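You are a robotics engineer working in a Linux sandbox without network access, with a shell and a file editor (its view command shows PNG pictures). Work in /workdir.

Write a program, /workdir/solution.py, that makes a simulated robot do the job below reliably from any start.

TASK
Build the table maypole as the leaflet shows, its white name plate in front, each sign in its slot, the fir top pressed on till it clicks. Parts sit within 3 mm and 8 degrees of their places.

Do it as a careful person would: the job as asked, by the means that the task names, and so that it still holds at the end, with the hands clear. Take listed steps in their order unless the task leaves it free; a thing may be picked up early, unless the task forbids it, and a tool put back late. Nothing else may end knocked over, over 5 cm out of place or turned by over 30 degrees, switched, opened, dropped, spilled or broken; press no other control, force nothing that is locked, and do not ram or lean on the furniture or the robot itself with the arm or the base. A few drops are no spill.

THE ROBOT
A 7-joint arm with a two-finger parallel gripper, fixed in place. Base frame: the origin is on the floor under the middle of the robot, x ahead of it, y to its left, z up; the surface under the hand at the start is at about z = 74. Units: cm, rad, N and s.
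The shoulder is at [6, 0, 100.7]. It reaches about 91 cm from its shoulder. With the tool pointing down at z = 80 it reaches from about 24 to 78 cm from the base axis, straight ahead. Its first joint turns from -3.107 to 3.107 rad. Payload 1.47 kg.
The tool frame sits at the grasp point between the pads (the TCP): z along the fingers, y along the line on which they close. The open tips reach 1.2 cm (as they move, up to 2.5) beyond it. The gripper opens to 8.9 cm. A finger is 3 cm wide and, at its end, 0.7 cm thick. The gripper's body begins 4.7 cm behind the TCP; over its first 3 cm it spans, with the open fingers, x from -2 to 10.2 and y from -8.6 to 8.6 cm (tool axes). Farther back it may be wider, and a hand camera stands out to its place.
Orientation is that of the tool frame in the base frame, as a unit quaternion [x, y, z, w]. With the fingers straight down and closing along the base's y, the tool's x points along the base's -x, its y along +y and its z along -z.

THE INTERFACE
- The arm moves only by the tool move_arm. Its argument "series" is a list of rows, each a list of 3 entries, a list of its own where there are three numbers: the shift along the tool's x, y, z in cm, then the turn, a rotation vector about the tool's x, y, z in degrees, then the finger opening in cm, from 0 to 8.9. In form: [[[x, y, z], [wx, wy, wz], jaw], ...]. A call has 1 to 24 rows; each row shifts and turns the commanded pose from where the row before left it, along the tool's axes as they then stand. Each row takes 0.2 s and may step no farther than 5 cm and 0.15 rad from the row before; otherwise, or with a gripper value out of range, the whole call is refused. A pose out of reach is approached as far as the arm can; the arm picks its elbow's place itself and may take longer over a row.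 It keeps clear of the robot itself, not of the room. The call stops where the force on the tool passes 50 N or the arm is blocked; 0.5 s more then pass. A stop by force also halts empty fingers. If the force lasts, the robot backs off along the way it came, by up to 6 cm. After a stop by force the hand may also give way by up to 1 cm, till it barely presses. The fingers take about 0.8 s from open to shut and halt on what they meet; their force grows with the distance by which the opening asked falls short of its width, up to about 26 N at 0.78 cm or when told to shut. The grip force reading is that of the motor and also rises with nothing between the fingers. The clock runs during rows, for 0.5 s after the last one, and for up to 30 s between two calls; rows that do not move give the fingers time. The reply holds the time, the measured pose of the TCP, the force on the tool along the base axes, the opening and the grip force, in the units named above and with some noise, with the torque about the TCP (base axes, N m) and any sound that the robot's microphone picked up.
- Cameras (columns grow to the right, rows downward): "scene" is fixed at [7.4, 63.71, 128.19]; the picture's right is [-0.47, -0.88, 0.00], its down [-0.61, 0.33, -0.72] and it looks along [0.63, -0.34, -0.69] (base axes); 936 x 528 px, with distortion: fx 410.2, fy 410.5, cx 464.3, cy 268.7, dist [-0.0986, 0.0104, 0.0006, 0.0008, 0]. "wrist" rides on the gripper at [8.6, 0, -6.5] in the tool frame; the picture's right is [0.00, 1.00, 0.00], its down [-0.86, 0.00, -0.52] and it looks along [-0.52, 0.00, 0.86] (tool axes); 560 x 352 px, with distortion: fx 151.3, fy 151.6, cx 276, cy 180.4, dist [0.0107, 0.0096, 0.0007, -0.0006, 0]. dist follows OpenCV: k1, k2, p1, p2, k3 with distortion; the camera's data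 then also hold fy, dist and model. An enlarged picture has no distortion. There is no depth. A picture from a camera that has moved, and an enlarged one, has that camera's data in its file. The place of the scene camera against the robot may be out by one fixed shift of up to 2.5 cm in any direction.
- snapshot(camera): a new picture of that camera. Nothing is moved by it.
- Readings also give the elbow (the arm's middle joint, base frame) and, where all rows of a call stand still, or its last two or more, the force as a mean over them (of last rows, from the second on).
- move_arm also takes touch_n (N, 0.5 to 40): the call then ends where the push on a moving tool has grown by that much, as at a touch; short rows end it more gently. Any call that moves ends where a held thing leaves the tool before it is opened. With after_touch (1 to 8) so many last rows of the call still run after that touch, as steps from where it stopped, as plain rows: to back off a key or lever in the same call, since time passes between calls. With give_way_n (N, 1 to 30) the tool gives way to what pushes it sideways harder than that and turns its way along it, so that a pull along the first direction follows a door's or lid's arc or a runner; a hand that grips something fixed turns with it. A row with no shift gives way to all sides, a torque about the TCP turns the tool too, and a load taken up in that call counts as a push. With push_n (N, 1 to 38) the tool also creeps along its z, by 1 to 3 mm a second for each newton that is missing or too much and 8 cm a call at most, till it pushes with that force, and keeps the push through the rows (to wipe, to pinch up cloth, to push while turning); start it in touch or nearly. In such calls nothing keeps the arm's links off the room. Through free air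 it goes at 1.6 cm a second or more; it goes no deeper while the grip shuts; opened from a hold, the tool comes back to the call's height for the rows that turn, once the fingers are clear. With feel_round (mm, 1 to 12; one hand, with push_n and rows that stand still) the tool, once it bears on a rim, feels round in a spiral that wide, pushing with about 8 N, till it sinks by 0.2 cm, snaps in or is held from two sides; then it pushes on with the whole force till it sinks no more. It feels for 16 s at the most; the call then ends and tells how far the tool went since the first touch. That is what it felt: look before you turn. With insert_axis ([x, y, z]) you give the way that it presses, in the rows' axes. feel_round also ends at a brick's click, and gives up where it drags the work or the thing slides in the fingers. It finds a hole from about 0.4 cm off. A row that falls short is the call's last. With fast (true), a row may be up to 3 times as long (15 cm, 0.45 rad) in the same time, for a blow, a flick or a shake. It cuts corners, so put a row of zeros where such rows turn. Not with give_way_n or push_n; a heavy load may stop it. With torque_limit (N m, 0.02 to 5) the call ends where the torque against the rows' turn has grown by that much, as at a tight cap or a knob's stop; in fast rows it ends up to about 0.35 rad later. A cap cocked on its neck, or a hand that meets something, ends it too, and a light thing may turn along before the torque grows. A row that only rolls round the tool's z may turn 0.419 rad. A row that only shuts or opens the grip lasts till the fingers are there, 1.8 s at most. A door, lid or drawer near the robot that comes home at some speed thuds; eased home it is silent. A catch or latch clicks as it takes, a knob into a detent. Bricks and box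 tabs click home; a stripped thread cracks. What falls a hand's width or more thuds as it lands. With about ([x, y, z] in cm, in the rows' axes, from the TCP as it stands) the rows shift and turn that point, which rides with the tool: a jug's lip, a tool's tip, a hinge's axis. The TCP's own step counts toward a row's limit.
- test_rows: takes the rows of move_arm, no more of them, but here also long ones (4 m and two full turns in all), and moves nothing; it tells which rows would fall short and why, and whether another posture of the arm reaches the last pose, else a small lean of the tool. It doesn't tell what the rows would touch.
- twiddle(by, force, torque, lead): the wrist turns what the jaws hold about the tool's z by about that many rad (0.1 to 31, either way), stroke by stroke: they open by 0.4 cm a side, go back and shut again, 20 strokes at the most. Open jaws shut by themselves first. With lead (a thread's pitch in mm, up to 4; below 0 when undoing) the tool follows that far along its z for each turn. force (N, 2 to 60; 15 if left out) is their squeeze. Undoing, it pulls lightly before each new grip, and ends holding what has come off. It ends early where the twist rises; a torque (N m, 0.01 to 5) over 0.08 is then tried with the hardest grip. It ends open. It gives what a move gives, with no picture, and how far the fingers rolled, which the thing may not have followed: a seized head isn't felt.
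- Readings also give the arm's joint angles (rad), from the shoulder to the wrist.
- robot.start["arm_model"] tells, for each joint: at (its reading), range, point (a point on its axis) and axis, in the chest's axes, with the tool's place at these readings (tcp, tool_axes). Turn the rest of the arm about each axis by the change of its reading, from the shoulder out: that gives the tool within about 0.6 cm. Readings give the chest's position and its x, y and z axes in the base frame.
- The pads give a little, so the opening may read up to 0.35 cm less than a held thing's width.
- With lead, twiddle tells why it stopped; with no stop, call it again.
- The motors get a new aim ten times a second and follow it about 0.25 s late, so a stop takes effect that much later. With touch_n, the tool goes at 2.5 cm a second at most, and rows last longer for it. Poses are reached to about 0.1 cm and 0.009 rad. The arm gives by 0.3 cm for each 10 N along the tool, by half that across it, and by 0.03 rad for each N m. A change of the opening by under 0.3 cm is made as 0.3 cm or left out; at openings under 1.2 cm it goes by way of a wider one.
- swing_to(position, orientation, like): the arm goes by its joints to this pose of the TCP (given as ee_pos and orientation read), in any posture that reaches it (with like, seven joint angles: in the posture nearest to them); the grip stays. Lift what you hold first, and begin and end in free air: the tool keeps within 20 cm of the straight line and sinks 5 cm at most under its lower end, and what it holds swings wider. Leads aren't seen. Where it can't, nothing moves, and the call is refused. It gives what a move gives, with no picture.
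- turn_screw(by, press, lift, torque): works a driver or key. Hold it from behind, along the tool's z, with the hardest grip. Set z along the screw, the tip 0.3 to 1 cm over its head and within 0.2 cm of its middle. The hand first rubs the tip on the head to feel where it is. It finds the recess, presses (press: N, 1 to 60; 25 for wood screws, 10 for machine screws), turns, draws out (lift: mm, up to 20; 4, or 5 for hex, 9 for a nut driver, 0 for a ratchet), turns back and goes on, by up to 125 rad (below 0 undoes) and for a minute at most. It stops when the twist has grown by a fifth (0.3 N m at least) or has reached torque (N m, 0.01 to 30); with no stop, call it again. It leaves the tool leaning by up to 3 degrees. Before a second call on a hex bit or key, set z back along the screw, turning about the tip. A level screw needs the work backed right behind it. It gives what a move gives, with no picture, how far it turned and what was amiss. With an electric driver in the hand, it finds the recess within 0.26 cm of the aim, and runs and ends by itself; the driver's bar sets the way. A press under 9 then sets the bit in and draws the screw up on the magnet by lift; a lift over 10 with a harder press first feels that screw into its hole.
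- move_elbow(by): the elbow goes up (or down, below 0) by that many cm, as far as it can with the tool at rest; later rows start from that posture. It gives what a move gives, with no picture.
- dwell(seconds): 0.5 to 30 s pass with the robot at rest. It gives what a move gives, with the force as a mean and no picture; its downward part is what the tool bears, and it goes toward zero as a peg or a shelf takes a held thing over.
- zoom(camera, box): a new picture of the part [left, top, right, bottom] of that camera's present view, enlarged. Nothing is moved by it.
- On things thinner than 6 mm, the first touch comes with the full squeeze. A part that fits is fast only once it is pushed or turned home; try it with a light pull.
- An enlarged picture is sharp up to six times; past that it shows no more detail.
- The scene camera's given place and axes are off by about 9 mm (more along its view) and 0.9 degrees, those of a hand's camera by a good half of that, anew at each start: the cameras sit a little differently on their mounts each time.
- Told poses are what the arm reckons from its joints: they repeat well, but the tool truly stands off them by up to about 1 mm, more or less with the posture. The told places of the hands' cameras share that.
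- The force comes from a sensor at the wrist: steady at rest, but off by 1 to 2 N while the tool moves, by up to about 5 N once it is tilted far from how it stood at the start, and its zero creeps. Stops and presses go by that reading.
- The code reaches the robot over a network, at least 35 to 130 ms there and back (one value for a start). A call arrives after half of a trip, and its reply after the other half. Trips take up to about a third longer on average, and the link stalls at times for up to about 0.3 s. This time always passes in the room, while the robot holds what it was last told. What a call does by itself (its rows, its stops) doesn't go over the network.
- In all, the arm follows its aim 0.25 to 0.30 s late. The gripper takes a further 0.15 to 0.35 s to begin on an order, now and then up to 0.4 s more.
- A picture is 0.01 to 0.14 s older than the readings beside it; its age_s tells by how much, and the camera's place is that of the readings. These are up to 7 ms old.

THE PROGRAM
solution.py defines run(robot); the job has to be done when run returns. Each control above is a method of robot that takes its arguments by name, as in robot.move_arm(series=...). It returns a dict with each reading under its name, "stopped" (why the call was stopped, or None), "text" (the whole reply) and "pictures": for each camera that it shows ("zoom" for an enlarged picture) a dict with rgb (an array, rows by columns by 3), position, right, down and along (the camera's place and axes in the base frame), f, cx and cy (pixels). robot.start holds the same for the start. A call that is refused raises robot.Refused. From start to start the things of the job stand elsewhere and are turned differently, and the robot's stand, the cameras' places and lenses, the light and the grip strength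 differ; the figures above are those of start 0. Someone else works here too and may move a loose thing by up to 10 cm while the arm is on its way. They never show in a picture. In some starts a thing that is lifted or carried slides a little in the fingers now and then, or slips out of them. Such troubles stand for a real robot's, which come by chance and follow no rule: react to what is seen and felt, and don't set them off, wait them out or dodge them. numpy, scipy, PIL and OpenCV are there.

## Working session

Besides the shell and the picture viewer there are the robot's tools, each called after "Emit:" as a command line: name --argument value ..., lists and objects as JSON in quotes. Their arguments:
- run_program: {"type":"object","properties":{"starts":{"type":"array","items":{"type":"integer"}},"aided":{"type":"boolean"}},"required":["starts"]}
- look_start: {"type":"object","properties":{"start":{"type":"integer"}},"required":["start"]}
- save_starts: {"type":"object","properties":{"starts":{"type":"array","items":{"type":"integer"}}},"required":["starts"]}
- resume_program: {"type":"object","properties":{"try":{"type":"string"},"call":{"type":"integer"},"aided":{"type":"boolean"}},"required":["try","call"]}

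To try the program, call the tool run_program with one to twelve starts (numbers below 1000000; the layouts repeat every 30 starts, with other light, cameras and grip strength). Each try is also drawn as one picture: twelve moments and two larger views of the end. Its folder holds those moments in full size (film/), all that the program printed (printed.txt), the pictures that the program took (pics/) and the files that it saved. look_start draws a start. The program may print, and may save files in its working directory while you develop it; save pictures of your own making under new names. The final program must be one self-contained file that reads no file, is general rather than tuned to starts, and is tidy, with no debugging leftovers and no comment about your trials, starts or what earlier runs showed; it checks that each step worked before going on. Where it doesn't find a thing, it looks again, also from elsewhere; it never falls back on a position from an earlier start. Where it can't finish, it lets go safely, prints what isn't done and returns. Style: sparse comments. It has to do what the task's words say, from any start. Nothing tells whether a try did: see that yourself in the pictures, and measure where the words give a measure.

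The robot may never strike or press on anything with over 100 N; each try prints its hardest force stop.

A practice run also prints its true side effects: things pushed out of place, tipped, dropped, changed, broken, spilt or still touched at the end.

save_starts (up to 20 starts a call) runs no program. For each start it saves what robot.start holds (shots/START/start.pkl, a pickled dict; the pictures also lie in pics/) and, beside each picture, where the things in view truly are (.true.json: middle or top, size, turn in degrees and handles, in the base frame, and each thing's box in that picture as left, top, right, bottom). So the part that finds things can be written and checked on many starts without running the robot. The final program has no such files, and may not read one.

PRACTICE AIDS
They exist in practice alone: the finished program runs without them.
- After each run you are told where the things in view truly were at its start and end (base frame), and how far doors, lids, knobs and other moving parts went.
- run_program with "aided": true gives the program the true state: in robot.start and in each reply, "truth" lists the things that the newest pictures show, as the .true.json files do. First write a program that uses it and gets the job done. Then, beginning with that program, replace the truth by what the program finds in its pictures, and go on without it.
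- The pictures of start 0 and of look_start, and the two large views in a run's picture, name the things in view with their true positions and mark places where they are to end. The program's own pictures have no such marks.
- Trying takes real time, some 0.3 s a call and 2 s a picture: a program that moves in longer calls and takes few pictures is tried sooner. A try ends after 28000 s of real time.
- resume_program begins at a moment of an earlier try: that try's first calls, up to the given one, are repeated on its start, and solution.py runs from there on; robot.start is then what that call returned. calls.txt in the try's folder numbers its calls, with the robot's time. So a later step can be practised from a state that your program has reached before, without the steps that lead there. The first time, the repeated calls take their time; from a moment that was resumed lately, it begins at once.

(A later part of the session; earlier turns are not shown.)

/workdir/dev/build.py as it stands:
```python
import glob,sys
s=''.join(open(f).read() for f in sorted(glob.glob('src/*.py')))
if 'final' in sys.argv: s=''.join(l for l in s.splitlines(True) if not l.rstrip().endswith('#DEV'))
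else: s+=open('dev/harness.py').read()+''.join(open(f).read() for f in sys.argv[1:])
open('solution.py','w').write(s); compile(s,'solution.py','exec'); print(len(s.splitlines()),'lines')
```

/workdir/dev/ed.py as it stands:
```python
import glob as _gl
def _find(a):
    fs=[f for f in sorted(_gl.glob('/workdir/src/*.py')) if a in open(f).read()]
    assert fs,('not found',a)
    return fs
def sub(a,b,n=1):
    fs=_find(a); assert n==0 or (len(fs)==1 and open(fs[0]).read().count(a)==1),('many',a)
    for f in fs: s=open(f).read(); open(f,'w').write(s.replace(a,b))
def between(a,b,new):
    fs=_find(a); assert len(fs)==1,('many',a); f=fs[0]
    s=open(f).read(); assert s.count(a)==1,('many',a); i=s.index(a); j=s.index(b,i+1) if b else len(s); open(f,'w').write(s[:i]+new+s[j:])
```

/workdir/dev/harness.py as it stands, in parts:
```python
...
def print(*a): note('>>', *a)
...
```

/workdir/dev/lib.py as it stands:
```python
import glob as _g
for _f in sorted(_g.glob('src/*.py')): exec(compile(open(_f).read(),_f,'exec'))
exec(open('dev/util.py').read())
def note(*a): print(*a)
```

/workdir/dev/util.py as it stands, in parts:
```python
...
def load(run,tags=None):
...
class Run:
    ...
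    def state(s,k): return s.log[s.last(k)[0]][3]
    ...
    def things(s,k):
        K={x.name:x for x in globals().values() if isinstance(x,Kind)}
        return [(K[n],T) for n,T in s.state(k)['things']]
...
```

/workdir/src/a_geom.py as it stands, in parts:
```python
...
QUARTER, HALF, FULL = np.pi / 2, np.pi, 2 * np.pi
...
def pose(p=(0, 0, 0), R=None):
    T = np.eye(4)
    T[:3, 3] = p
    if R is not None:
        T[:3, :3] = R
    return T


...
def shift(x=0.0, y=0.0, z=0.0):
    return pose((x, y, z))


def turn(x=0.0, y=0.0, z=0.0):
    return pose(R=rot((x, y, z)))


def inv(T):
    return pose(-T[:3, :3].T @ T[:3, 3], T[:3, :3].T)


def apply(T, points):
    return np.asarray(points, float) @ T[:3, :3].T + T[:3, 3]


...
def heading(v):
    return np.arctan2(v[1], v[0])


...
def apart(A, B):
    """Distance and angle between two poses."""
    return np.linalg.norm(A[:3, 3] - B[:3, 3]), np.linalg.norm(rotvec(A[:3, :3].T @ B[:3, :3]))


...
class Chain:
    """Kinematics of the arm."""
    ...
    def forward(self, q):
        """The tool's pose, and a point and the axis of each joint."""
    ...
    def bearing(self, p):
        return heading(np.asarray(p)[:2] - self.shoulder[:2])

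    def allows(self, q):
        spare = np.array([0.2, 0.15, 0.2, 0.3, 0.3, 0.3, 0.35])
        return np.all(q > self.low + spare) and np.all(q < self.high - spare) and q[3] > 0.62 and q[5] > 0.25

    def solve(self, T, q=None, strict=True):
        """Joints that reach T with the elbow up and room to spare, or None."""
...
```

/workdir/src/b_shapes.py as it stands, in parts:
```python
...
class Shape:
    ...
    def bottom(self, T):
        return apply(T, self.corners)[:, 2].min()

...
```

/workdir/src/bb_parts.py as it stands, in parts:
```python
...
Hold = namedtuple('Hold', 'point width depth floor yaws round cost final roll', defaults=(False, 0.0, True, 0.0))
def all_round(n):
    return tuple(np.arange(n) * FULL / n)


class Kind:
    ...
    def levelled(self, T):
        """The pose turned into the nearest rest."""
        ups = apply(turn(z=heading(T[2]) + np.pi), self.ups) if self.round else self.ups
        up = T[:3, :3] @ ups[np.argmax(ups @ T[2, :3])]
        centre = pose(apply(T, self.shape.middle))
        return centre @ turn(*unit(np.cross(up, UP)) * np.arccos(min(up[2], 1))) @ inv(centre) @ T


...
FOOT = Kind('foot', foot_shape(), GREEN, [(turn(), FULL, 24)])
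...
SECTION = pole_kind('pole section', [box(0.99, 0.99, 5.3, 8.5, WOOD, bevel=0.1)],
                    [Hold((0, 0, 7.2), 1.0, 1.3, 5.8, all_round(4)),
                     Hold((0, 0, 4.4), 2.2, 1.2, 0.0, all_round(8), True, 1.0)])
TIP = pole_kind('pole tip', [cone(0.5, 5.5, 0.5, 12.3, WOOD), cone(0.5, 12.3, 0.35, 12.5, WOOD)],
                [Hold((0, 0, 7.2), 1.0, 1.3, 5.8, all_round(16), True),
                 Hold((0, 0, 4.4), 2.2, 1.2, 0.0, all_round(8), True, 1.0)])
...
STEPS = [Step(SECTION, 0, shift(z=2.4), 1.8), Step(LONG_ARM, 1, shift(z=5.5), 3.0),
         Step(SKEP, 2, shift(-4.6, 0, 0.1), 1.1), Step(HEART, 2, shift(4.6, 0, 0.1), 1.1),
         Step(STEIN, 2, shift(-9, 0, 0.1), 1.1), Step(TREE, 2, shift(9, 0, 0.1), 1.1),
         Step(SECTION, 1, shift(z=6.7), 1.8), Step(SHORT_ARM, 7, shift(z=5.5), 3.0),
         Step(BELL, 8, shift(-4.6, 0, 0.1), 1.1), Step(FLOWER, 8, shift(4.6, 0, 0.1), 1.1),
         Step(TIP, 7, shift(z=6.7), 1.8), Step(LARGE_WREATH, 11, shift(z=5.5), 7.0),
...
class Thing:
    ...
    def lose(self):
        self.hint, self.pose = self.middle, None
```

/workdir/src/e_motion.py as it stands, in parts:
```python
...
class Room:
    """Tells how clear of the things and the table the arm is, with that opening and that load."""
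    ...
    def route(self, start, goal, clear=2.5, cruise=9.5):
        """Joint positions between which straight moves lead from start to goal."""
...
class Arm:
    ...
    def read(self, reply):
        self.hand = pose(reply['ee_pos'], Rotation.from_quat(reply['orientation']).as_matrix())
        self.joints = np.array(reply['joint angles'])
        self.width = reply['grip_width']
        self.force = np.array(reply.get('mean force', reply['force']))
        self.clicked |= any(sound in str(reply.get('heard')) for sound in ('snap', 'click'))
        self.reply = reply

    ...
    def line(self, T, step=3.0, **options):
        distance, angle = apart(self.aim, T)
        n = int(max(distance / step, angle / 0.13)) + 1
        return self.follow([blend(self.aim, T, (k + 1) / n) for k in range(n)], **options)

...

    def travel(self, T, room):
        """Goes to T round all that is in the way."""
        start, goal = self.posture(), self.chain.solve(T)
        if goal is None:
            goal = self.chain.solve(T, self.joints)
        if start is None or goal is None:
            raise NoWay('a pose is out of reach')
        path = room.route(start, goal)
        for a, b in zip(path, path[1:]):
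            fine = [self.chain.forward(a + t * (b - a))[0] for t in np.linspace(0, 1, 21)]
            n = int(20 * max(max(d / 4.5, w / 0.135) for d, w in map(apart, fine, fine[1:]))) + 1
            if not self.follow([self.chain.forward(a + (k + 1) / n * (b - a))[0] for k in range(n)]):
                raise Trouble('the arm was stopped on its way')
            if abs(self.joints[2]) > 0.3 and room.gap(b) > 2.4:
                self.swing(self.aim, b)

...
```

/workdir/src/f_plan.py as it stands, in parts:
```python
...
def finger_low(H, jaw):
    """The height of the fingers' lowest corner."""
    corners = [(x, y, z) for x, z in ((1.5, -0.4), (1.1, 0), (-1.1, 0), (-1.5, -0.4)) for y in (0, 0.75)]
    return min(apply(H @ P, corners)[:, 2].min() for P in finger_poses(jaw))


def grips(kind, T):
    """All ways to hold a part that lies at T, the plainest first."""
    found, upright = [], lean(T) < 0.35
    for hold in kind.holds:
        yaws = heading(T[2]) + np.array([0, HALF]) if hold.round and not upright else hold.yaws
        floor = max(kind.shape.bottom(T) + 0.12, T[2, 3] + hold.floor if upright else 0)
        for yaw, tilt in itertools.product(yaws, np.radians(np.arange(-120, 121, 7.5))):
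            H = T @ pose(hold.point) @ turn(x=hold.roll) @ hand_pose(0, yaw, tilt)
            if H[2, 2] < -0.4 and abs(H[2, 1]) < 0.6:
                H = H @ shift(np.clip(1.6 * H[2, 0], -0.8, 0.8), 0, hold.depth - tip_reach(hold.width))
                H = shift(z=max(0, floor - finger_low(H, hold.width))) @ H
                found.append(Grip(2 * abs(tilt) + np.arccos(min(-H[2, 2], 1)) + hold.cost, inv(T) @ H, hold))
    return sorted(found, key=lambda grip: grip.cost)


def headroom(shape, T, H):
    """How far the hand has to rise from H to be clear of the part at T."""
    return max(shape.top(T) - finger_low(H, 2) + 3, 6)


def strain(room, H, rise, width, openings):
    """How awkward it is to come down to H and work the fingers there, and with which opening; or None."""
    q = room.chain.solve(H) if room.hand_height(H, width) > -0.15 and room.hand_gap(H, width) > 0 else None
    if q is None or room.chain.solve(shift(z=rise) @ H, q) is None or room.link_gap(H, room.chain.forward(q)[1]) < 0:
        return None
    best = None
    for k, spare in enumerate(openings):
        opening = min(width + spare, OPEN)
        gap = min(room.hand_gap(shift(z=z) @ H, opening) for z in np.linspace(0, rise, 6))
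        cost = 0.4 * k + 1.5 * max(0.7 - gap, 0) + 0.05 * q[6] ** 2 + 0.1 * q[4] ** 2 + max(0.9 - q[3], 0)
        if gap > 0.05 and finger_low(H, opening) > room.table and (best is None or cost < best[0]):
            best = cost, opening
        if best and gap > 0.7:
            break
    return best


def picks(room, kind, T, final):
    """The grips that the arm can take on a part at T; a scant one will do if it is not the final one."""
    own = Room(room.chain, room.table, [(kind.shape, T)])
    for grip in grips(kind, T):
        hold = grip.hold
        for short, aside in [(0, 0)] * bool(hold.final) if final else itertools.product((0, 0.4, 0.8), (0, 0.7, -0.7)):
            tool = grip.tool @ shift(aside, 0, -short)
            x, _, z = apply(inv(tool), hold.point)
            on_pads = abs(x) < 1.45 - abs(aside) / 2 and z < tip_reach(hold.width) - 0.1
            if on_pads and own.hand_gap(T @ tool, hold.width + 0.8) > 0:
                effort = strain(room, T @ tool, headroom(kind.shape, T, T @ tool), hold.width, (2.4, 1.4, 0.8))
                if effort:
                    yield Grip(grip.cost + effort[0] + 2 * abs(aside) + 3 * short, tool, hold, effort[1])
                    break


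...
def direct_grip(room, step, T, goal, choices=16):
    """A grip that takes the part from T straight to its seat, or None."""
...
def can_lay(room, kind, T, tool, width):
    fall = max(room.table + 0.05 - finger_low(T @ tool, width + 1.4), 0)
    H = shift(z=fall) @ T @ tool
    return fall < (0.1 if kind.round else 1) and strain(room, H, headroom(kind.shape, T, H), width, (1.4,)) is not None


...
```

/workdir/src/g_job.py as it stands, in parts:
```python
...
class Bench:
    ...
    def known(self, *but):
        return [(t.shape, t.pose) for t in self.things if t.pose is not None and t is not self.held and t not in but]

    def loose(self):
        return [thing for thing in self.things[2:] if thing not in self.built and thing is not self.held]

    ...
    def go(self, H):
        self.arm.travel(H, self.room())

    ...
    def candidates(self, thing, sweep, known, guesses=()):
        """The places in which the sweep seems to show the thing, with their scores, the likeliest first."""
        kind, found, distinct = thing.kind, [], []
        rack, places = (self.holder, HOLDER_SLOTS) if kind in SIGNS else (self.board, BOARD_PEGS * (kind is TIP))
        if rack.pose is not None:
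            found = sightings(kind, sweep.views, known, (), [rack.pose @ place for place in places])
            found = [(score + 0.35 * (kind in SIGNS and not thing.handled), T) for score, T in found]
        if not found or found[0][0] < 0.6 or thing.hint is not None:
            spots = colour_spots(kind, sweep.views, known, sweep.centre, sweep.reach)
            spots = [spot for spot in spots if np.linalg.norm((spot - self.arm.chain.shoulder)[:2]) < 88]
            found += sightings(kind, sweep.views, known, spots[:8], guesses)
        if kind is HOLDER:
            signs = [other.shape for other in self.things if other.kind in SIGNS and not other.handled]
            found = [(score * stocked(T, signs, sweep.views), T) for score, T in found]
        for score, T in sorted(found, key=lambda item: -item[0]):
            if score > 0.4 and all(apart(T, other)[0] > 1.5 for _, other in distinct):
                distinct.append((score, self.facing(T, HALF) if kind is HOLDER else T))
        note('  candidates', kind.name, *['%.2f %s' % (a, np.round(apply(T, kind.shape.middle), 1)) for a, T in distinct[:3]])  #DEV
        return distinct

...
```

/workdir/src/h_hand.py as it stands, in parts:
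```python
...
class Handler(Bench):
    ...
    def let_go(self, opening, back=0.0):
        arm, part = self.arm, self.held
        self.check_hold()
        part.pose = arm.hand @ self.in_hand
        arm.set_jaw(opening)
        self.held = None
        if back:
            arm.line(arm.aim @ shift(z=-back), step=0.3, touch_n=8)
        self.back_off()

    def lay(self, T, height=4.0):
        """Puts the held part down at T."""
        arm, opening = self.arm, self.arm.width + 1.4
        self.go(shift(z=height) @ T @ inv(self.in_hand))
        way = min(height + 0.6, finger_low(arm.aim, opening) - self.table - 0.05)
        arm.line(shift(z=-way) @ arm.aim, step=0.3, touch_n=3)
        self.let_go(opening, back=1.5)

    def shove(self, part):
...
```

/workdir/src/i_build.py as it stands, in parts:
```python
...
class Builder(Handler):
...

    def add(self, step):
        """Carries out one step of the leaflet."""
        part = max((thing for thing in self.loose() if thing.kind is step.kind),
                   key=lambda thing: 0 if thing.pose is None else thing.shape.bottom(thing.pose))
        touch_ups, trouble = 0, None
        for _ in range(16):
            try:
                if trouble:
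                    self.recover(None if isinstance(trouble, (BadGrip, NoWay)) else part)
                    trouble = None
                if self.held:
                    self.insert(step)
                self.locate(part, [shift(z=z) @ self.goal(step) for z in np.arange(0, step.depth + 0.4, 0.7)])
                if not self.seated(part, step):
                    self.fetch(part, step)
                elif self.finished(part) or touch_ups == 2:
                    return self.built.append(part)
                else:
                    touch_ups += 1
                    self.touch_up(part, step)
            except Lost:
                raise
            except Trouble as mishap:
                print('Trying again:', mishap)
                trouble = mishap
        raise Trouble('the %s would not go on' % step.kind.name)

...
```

```bash
cd /workdir && python3 - <<'E'
exec(open('dev/ed.py').read())
sub("[:2]) < 88]","[:2]) < 100 - kind.shape.radius]")
sub("""        arm, opening = self.arm, self.arm.width + 1.4
        self.go(shift(z=height) @ T @ inv(self.in_hand))
        way = min(height + 0.6, finger_low(arm.aim, opening) - self.table - 0.05)
        arm.line(shift(z=-way) @ arm.aim, step=0.3, touch_n=3)
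        self.let_go(opening, back=1.5)
""","""        arm, part = self.arm, self.held
        tips_over = apart(part.kind.levelled(T), T)[1] > 0.1
        self.go(shift(z=height) @ T @ inv(self.in_hand))
        arm.line(shift(z=-height - 0.6) @ arm.aim, step=0.2, touch_n=3)
        arm.line(shift(z=0.1) @ arm.aim)
        self.let_go(arm.width + 0.6, back=1.6)
        if tips_over:
            part.lose()
""")
sub("""    fall = max(room.table + 0.05 - finger_low(T @ tool, width + 1.4), 0)
    H = shift(z=fall) @ T @ tool
    return fall < (0.1 if kind.round else 1) and strain(room, H, headroom(kind.shape, T, H), width, (1.4,)) is not None""",
"""    fall = max(room.table + 0.05 - finger_low(T @ tool, width + 0.6), 0)
    H = shift(z=fall) @ T @ tool
    return fall < (1 if kind in SIGNS else 0.25) and bool(strain(room, H, headroom(kind.shape, T, H), width, (0.6,)))""")
sub("""    def travel(self, T, room):
        \"\"\"Goes to T round all that is in the way.\"\"\"""","""    def travel(self, T, room):
        \"\"\"Goes to T round all that is in the way; gently, if it carries something.\"\"\"""")
sub("""        path = room.route(start, goal)
""","""        path, pace = room.route(start, goal), 0.5 if len(room.load) > 1 else 1
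""")
sub("for d, w in map(apart, fine, fine[1:]))) + 1","for d, w in map(apart, fine, fine[1:])) / pace) + 1")
E
python3 dev/build.py
cat > /tmp/a.py <<'E'
exec(open('dev/lib.py').read())
R=Run('018_start6')
ch=Chain(R.log[0][2]); st=R.state(327)
room=Room(ch,st['table'],R.known(327))
th=R.things(327)
for K,T in th: print(K.name,None if T is None else T[:3,3])
for yaw in (0,20,40,60):
    T=pose((65.5,65.4,st['table']))@turn(z=np.radians(yaw))
    g=direct_grip(room,STEPS[6],T,th[11][1]@STEPS[6].seat)
    print(yaw,g and (g.cost,g.hold.width,(T@g.tool)[:3,2]))
E
python3 /tmp/a.py
```

```text
1978 lines
foot [49.006 36.119 74.034]
leaflet [81.414 40.754 75.224]
sign holder [38.338 15.285 74.092]
red bell sign [35.31  16.369 74.604]
yellow skep sign [49.143 40.708 82.045]
blue stein sign [49.058 45.158 82.023]
green fir sign [49.024 27.11  82.062]
white heart sign [49.173 31.548 82.121]
black flower sign [43.676 20.507 74.644]
peg board [52.684 69.085 74.089]
pole tip [52.689 69.073 75.35 ]
pole section [49.084 36.164 76.438]
pole section None
long cross arm [49.047 36.112 82.003]
short cross arm [38.606 46.634 74.113]
large wreath [57.01  18.693 74.126]
small wreath [75.116 -8.752 74.057]
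fir top [58.257  8.295 73.921]
0 None
20 None
40 None
60 None
```

```bash
cd /workdir && cat > /tmp/a.py <<'E'
exec(open('dev/lib.py').read())
R=Run('018_start6')
last=None
for k,l in enumerate(R.log):
    t=[(t['centre'],t['tilt'],t['yaw']) for t in (l[2].get('truth') or []) if 'section' in t['name'] and t['centre'][1]>45]
    if t and t!=last: print(k,l[2].get('t'),t); last=t
ch=Chain(R.log[0][2]); print(ch.points, ch.low, ch.high, ch.at, ch.tool)
E
python3 /tmp/a.py; cat runs/018_start6/printed.txt | head; grep -o '"striped pole section[^}]*}' shots/6/pics/*.true.json | head; ls shots/6/pics shots
```

```text
4 None [([65.5, 65.4, 78.2], 0, -167.0)]
[[  5.99   -0.002 100.69 ]
 [  5.99   -0.002 100.69 ]
 [ 11.639  21.555 119.72 ]
 [ 15.908  18.974 121.37 ]
 [ 40.248  -6.226 123.76 ]
 [ 40.248  -6.226 123.76 ]
 [ 44.615 -12.468 114.07 ]] [-3.054 -2.025 -3.054 -0.052 -3.054 -1.658 -3.054] [3.054 2.059 3.054 3.159 3.054 3.107 3.054] [-1.827 -0.864  1.143  2.151  0.766  1.477  2.182] [[ -1.     -0.003  -0.001  44.595]
 [ -0.003   1.     -0.003 -12.498]
 [  0.001  -0.002  -1.     99.09 ]
 [  0.      0.      0.      1.   ]]
shots/6/pics/000_scene.true.json:"striped pole section", "centre": [60.7, 33.6, 78.2], "size": [2.2, 2.2, 8.5], "yaw": -107.0, "tilt": 0, "foot_top_z": [74.0, 82.5], "box": [68, 350, 112, 381]}
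shots/6/pics/000_wrist.true.json:"striped pole section", "centre": [60.7, 33.6, 78.2], "size": [2.2, 2.2, 8.5], "yaw": -107.0, "tilt": 0, "foot_top_z": [74.0, 82.5], "box": [457, 197, 519, 231]}
shots:
0
1
10
11
12
13
14
15
16
17
18
19
2
20
21
22
23
24
25
26
27
28
29
3
4
5
6
7
8
9

shots/6/pics:
000_scene.json
000_scene.png
000_scene.true.json
000_wrist.json
000_wrist.png
000_wrist.true.json
```

View /workdir/runs/018_start6/film.png

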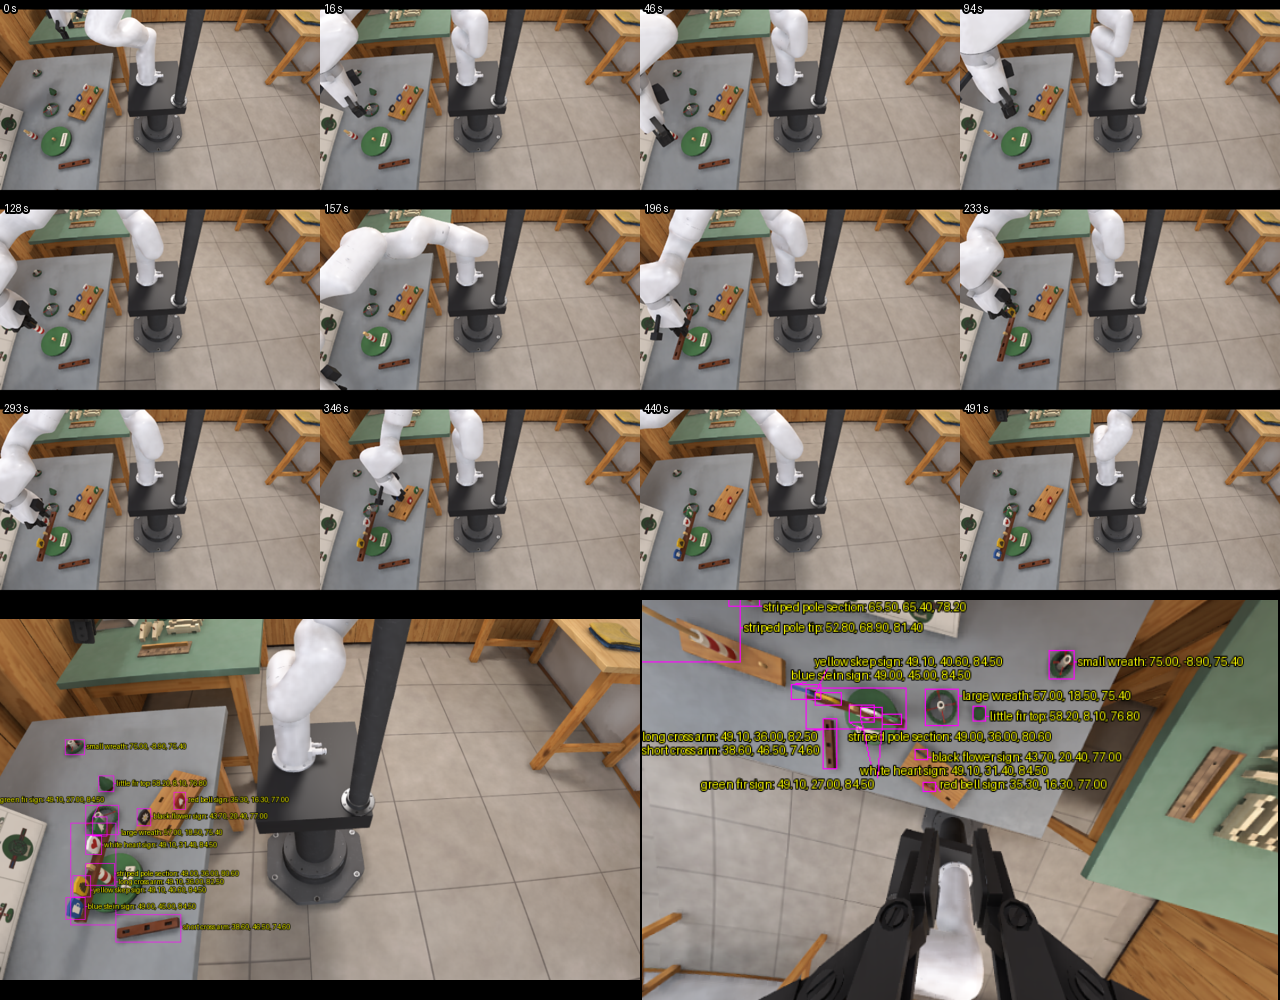

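```bash
cd /workdir && ls runs | cut -d_ -f1 | uniq -c | tr '\n' ' '; python3 - <<'E'
import pickle,glob,re,numpy as np
LAY={}
for d in sorted(glob.glob('runs/*')):
    s=int(d.split('start')[1])%30
    try: L=pickle.load(open(d+'/log.pkl','rb'))
    except Exception: continue
    T=[]
    for l in L[:60]:
        tr=(l.get('truth') if isinstance(l,dict) else l[2].get('truth')) or []
        for t in tr:
            same=[u for u in T if u['name']==t['name']]
            if not same or ('section' in t['name'] and len(same)<2 and np.linalg.norm(np.array(same[0]['centre'])-t['centre'])>2): T.append(t)
    if len(T)>=len(LAY.get(s,[])): LAY[s]=T
print({s:len(T) for s,T in sorted(LAY.items())})
pickle.dump(LAY,open('dev/layouts.pkl','wb'))
for t in LAY[6]: print(t['name'],t.get('centre'),t['size'],t['yaw'],t['tilt'])
E
```

```text
      1 002       1 004       1 005       1 006       6 007       1 008       1 009       3 010       2 011       3 012       3 013       4 014       6 015       1 016       6 017       8 018 {0: 18, 1: 18, 2: 18, 3: 18, 4: 18, 5: 18, 6: 18, 7: 18, 8: 18, 9: 18, 10: 18, 11: 17, 12: 18, 13: 18, 14: 18, 16: 18, 22: 18, 27: 18}
striped pole section [60.7, 33.6, 78.2] [2.2, 2.2, 8.5] -107.0 0
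long cross arm [38.5, 66.2, 74.6] [22.0, 2.0, 1.2] -55.0 0
short cross arm [38.6, 46.5, 74.6] [13.2, 2.0, 1.2] -171.0 0
blue stein sign [41.3, 14.1, 77.0] [3.4, 0.6, 5.0] -110.0 0
yellow skep sign [37.6, 22.7, 77.0] [3.4, 0.6, 5.0] -110.0 0
white heart sign [38.9, 7.7, 77.0] [3.4, 0.6, 5.0] -110.0 0
green fir sign [32.9, 9.9, 77.0] [3.4, 0.6, 5.0] -110.0 0
red bell sign [35.3, 16.3, 77.0] [3.4, 0.6, 5.0] -110.0 0
black flower sign [43.6, 20.5, 77.0] [3.4, 0.6, 5.0] -110.0 0
large wreath [57.0, 18.5, 75.4] [8.4, 8.0, 2.8] 163.0 0
small wreath [75.0, -8.9, 75.4] [5.6, 5.3, 2.8] 145.0 0
little fir top [58.2, 8.1, 76.8] [3.6, 3.6, 5.7] -54.0 0
sign holder [38.3, 15.2, 74.8] [20.0, 10.0, 1.6] -110.0 0
striped pole section [65.5, 65.4, 78.2] [2.2, 2.2, 8.5] -167.0 0
striped pole tip [52.8, 68.9, 81.4] [2.2, 2.2, 12.5] -90.0 0
maypole foot [49.0, 36.0, 76.1] [14.0, 14.0, 4.2] -90.0 0
leaflet [81.0, 40.4, 87.3] [42.0, 19.3, 26.5] -85.0 0
peg board [52.8, 68.9, 75.2] [20.0, 6.0, 2.4] -90.0 0
```

```bash
cd /workdir && cat > /tmp/a.py <<'E'
exec(open('dev/lib.py').read())
R=Run('018_start6')
ch=Chain(R.log[0][2]); st=R.state(78)
room=Room(ch,st['table'],R.known(78))
th=R.things(78)
for yaw in (-167,):
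    T=pose((65.5,65.4,st['table']))@turn(z=np.radians(yaw))
    g=direct_grip(room,STEPS[0],T,th[0][1]@STEPS[0].seat)
    print(yaw,g and (g.cost,g.hold.width,(T@g.tool)[:3,2]))
    for g in picks(room,SECTION,T,False): print('pick',g.cost,g.hold.width,(T@g.tool)[:3,2],ch.solve(T@g.tool))
    for g in grips(SECTION,T):
        H=T@g.tool; q=ch.solve(H,strict=False)
        if q is not None: print(g.hold.width,H[:3,3],H[:3,2],q)
best=0
for q3 in np.arange(0.3,1,0.1):
    print('%.1f'%q3,[round(np.linalg.norm(ch.forward([0,1,0,q3,0,q5,0])[0][:3,3]-ch.shoulder),1) for q5 in np.arange(-0.4,0.7,0.1)])
E
python3 /tmp/a.py
```

```text
-167 None
2.2 [65.117 64.787 79.771] [ 0.459  0.734 -0.5  ] [0.869 1.523 0.    0.496 1.005 0.147 2.069]
2.2 [65.117 64.787 79.771] [ 0.459  0.734 -0.5  ] [ 0.869  1.522  0.     0.498  1.008  0.147 -1.075]
0.3 [np.float64(88.1), np.float64(89.0), np.float64(89.7), np.float64(90.2), np.float64(90.5), np.float64(90.6), np.float64(90.6), np.float64(90.3), np.float64(89.9), np.float64(89.3), np.float64(88.5)]
0.4 [np.float64(88.6), np.float64(89.4), np.float64(90.0), np.float64(90.4), np.float64(90.7), np.float64(90.7), np.float64(90.6), np.float64(90.3), np.float64(89.7), np.float64(89.1), np.float64(88.2)]
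0.5 [np.float64(88.9), np.float64(89.6), np.float64(90.1), np.float64(90.5), np.float64(90.6), np.float64(90.6), np.float64(90.4), np.float64(90.0), np.float64(89.4), np.float64(88.6), np.float64(87.7)]
0.6 [np.float64(89.0), np.float64(89.6), np.float64(90.1), np.float64(90.3), np.float64(90.4), np.float64(90.3), np.float64(90.0), np.float64(89.5), np.float64(88.8), np.float64(88.0), np.float64(86.9)]
0.7 [np.float64(88.9), np.float64(89.5), np.float64(89.8), np.float64(90.0), np.float64(90.0), np.float64(89.8), np.float64(89.4), np.float64(88.8), np.float64(88.0), np.float64(87.1), np.float64(86.0)]
0.8 [np.float64(88.6), np.float64(89.1), np.float64(89.3), np.float64(89.4), np.float64(89.3), np.float64(89.0), np.float64(88.6), np.float64(87.9), np.float64(87.1), np.float64(86.1), np.float64(84.9)]
0.9 [np.float64(88.2), np.float64(88.5), np.float64(88.7), np.float64(88.7), np.float64(88.5), np.float64(88.1), np.float64(87.6), np.float64(86.8), np.float64(85.9), np.float64(84.9), np.float64(83.6)]
```

```bash
cd /workdir && python3 - <<'E'
exec(open('dev/ed.py').read())
sub("q[3] > 0.62 and q[5] > 0.25","q[3] > 0.56 and q[5] > 0.12")
sub('''def grips(kind, T):
    """All ways to hold a part that lies at T, the plainest first."""''','''def grips(kind, T, bearing):
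    """All ways to hold a part that lies at T, at that bearing from the robot; the plainest first."""''')
sub("""        yaws = heading(T[2]) + np.array([0, HALF]) if hold.round and not upright else hold.yaws
""","""        yaws = np.array(hold.yaws)
        if hold.round:
            yaws = bearing - heading(T[:3, 0]) + yaws if upright else heading(T[2]) + np.array([0, HALF])
""")
sub("in grips(kind, T):","in grips(kind, T, room.chain.bearing(T[:3, 3])):")
sub("+ 0.1 * q[4] ** 2 + max(0.9 - q[3], 0)","+ 0.1 * q[4] ** 2 + stretch")
sub("    best = None\n    for k, spare","    best, stretch = None, 2 * max(0.9 - q[3], 0) + 4 * max(0.35 - q[5], 0)\n    for k, spare")
sub("""        part = max((thing for thing in self.loose() if thing.kind is step.kind),
                   key=lambda thing: 0 if thing.pose is None else thing.shape.bottom(thing.pose))
""","""        part = max((thing for thing in self.loose() if thing.kind is step.kind), key=self.urgency)
""")
sub('''    def add(self, step):''','''    def urgency(self, part):
        """Of like parts, one that stands on another goes first, and else the one that the maypole could cut off."""
        if part.pose is None:
            return 0
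        return np.linalg.norm(part.middle - self.arm.chain.shoulder) + 30 * (part.shape.bottom(part.pose) > self.table + 0.7)

    def add(self, step):''')
E
python3 dev/build.py
cat > dev/plan_all.py <<'E'
exec(open('dev/lib.py').read())
LAY=pickle.load(open('dev/layouts.pkl','rb'))
KINDS=[x for x in list(globals().values()) if isinstance(x,Kind)]
def kind_of(t): return next(K for K in KINDS if K.name in t['name'])
def tpose(t):
    K=kind_of(t); T=turn(z=np.radians(t['yaw']))
    return pose(t['centre'])@T@pose(-K.shape.middle)
if __name__=='__main__':
  for s in map(int,sys.argv[1:]) if sys.argv[1:] else sorted(LAY):
    ch=Chain(pickle.load(open(f'shots/{s}/start.pkl','rb')))
    th=[[kind_of(t),tpose(t),t] for t in LAY[s]]
    built=[next(x for x in th if x[0] is FOOT)]; out=[]
    for st in STEPS:
        c=[x for x in th if x[0] is st.kind and not any(x is b for b in built)]
        if not c: out.append('?'); built.append([st.kind,built[st.on][1]@st.seat]); continue
        x=max(c,key=lambda x:np.linalg.norm(x[1][:3,3]-ch.shoulder)+30*(x[1][2,3]>74.7))
        room=Room(ch,74,[(y[0].shape,y[1]) for y in th if y is not x]); goal=built[st.on][1]@st.seat
        if x[2]['tilt']>10: out.append('ly')
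        else:
            g=direct_grip(room,st,x[1],goal,3)
            out.append('%.1f'%g.cost if g else 'NONE(%d picks)'%len(list(picks(room,st.kind,x[1],False))))
        x[1]=goal; built.append(x)
    print(s,*out,flush=True)
E
python3 dev/plan_all.py
```

```text
1985 lines
0 1.8 0.3 0.0 0.0 1.1 0.9 0.0 0.3 0.0 0.0 0.4 0.1 0.0 ly
1 0.1 0.3 0.0 0.0 1.1 0.9 0.0 0.4 0.0 0.0 0.0 0.6 0.0 0.0
2 0.0 0.4 0.0 0.0 1.1 1.0 0.0 0.4 0.0 0.0 0.4 0.1 0.0 ly
3 0.0 0.3 0.0 0.0 1.1 1.0 0.0 0.3 0.0 1.0 0.0 0.0 0.0 ly
4 0.0 0.3 1.2 0.0 1.0 1.1 0.0 3.3 0.0 0.0 0.4 0.8 0.0 ly
5 0.0 NONE(10 picks) 0.0 0.0 1.1 1.0 0.0 0.2 0.0 0.0 0.0 0.5 0.0 0.0
6 NONE(1 picks) 1.2 0.1 0.0 0.9 1.8 0.1 0.5 0.1 0.9 2.2 0.0 0.0 0.0
7 1.4 0.3 1.8 0.0 1.0 1.1 0.0 0.3 0.0 0.0 0.4 3.2 0.0 0.4
8 1.3 0.2 0.0 0.0 1.6 1.1 0.0 0.2 0.0 1.5 0.8 0.0 0.0 0.0
9 0.8 0.3 0.0 0.0 1.1 1.0 0.4 0.4 0.0 0.0 0.0 0.0 0.1 ly
10 0.0 0.3 0.0 0.0 1.1 0.9 ly 1.0 0.0 0.0 0.0 0.5 0.8 0.0
11 0.8 0.3 0.0 0.0 1.2 0.9 0.1 0.3 0.0 0.0 0.0 0.0 0.0 0.0
12 0.0 0.8 0.0 0.0 1.1 1.0 0.0 0.3 0.0 1.4 0.0 0.0 0.8 0.8
13 1.5 0.3 0.0 0.0 1.1 1.0 0.0 0.2 0.0 0.8 2.2 0.0 0.0 ly
14 1.4 0.3 0.0 0.0 1.1 1.0 0.1 1.4 0.0 0.7 0.0 0.5 0.1 0.0
16 0.0 0.3 0.0 0.0 1.0 1.0 0.0 0.4 0.0 0.0 1.2 0.0 1.2 0.0
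22 0.0 0.2 0.0 0.0 1.1 1.0 ly 0.3 0.0 0.0 1.3 0.0 1.2 0.0
27 1.6 0.3 0.0 0.0 1.0 1.0 0.0 0.3 0.0 0.0 0.0 0.0 0.0 ly
```

```bash
cd /workdir && python3 - <<'E'
exec(open('dev/ed.py').read())
sub("""                     Hold((0, 0, 4.4), 2.2, 1.2, 0.0, all_round(8), True, 1.0)])
TIP""","""                     Hold((0, 0, 4.4), 2.2, 1.2, 0.0, all_round(8), True, 1.0),
                     Hold((0, 0, 7.2), 1.2, 1.3, 5.8, (0, HALF), True, 3.0, final=False)])
TIP""")
E
python3 dev/build.py
cat > /tmp/a.py <<'E'
exec(open('dev/lib.py').read())
R=Run('018_start6')
ch=Chain(R.log[0][2]); st=R.state(78)
room=Room(ch,st['table'],R.known(78))
for d in (-0.3,0,0.3,0.6,1):
    T=pose((65.5+d*0.7,65.4+d*0.7,st['table']))@turn(z=np.radians(-167))
    for g in picks(room,SECTION,T,False): print(d,'pick',round(g.cost,2),g.hold.width,(T@g.tool)[:3,2],ch.solve(T@g.tool), apply(inv(g.tool),g.hold.point))
E
python3 /tmp/a.py
```

```text
1986 lines
-0.3 pick 7.81 2.2 [ 0.476  0.523 -0.707] [ 0.833  1.403  0.     0.63  -0.     0.323  0.   ] [-0.1    0.     2.096]
-0.3 pick 5.12 2.2 [ 0.534  0.587 -0.609] [ 0.833  1.455  0.     0.627 -0.001  0.143  0.001] [-0.8   -0.     1.296]
-0.3 pick 8.54 1.2 [ 0.476  0.523 -0.707] [ 0.833  1.376  0.     0.609 -0.     0.37   0.   ] [-0.1    0.     1.592]
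-0.3 pick 6.94 1.2 [ 0.534  0.587 -0.609] [ 0.833  1.367  0.     0.712 -0.001  0.146  0.001] [-0.8    0.     1.192]
0 pick 6.56 2.2 [ 0.534  0.587 -0.609] [ 0.833  1.461  0.     0.633 -0.001  0.131  0.001] [-0.1   -0.     1.296]
0 pick 9.73 1.2 [ 0.476  0.523 -0.707] [ 0.833  1.37   0.     0.613 -0.     0.373  0.   ] [-0.1    0.     1.992]
0 pick 6.95 1.2 [ 0.534  0.587 -0.609] [ 0.833  1.401  0.     0.648 -0.     0.176  0.001] [-0.8    0.     1.192]
0.3 pick 7.74 2.2 [ 0.534  0.587 -0.609] [ 0.833  1.448  0.     0.65  -0.001  0.127  0.001] [-0.1   -0.     1.696]
0.3 pick 8.38 1.2 [ 0.534  0.587 -0.609] [ 0.833  1.404  0.     0.659 -0.001  0.162  0.001] [-0.1   -0.     1.192]
0.6 pick 7.75 2.2 [ 0.534  0.587 -0.609] [ 0.833  1.493  0.     0.564 -0.001  0.167  0.001] [-0.1   -0.     1.696]
0.6 pick 8.39 1.2 [ 0.534  0.587 -0.609] [ 0.833  1.45   0.     0.573 -0.     0.202  0.   ] [-0.1   -0.     1.192]
1 pick 10.75 1.2 [ 0.534  0.587 -0.609] [ 0.832  1.394  0.     0.662 -0.     0.168  0.001] [-0.1    0.     1.992]
```

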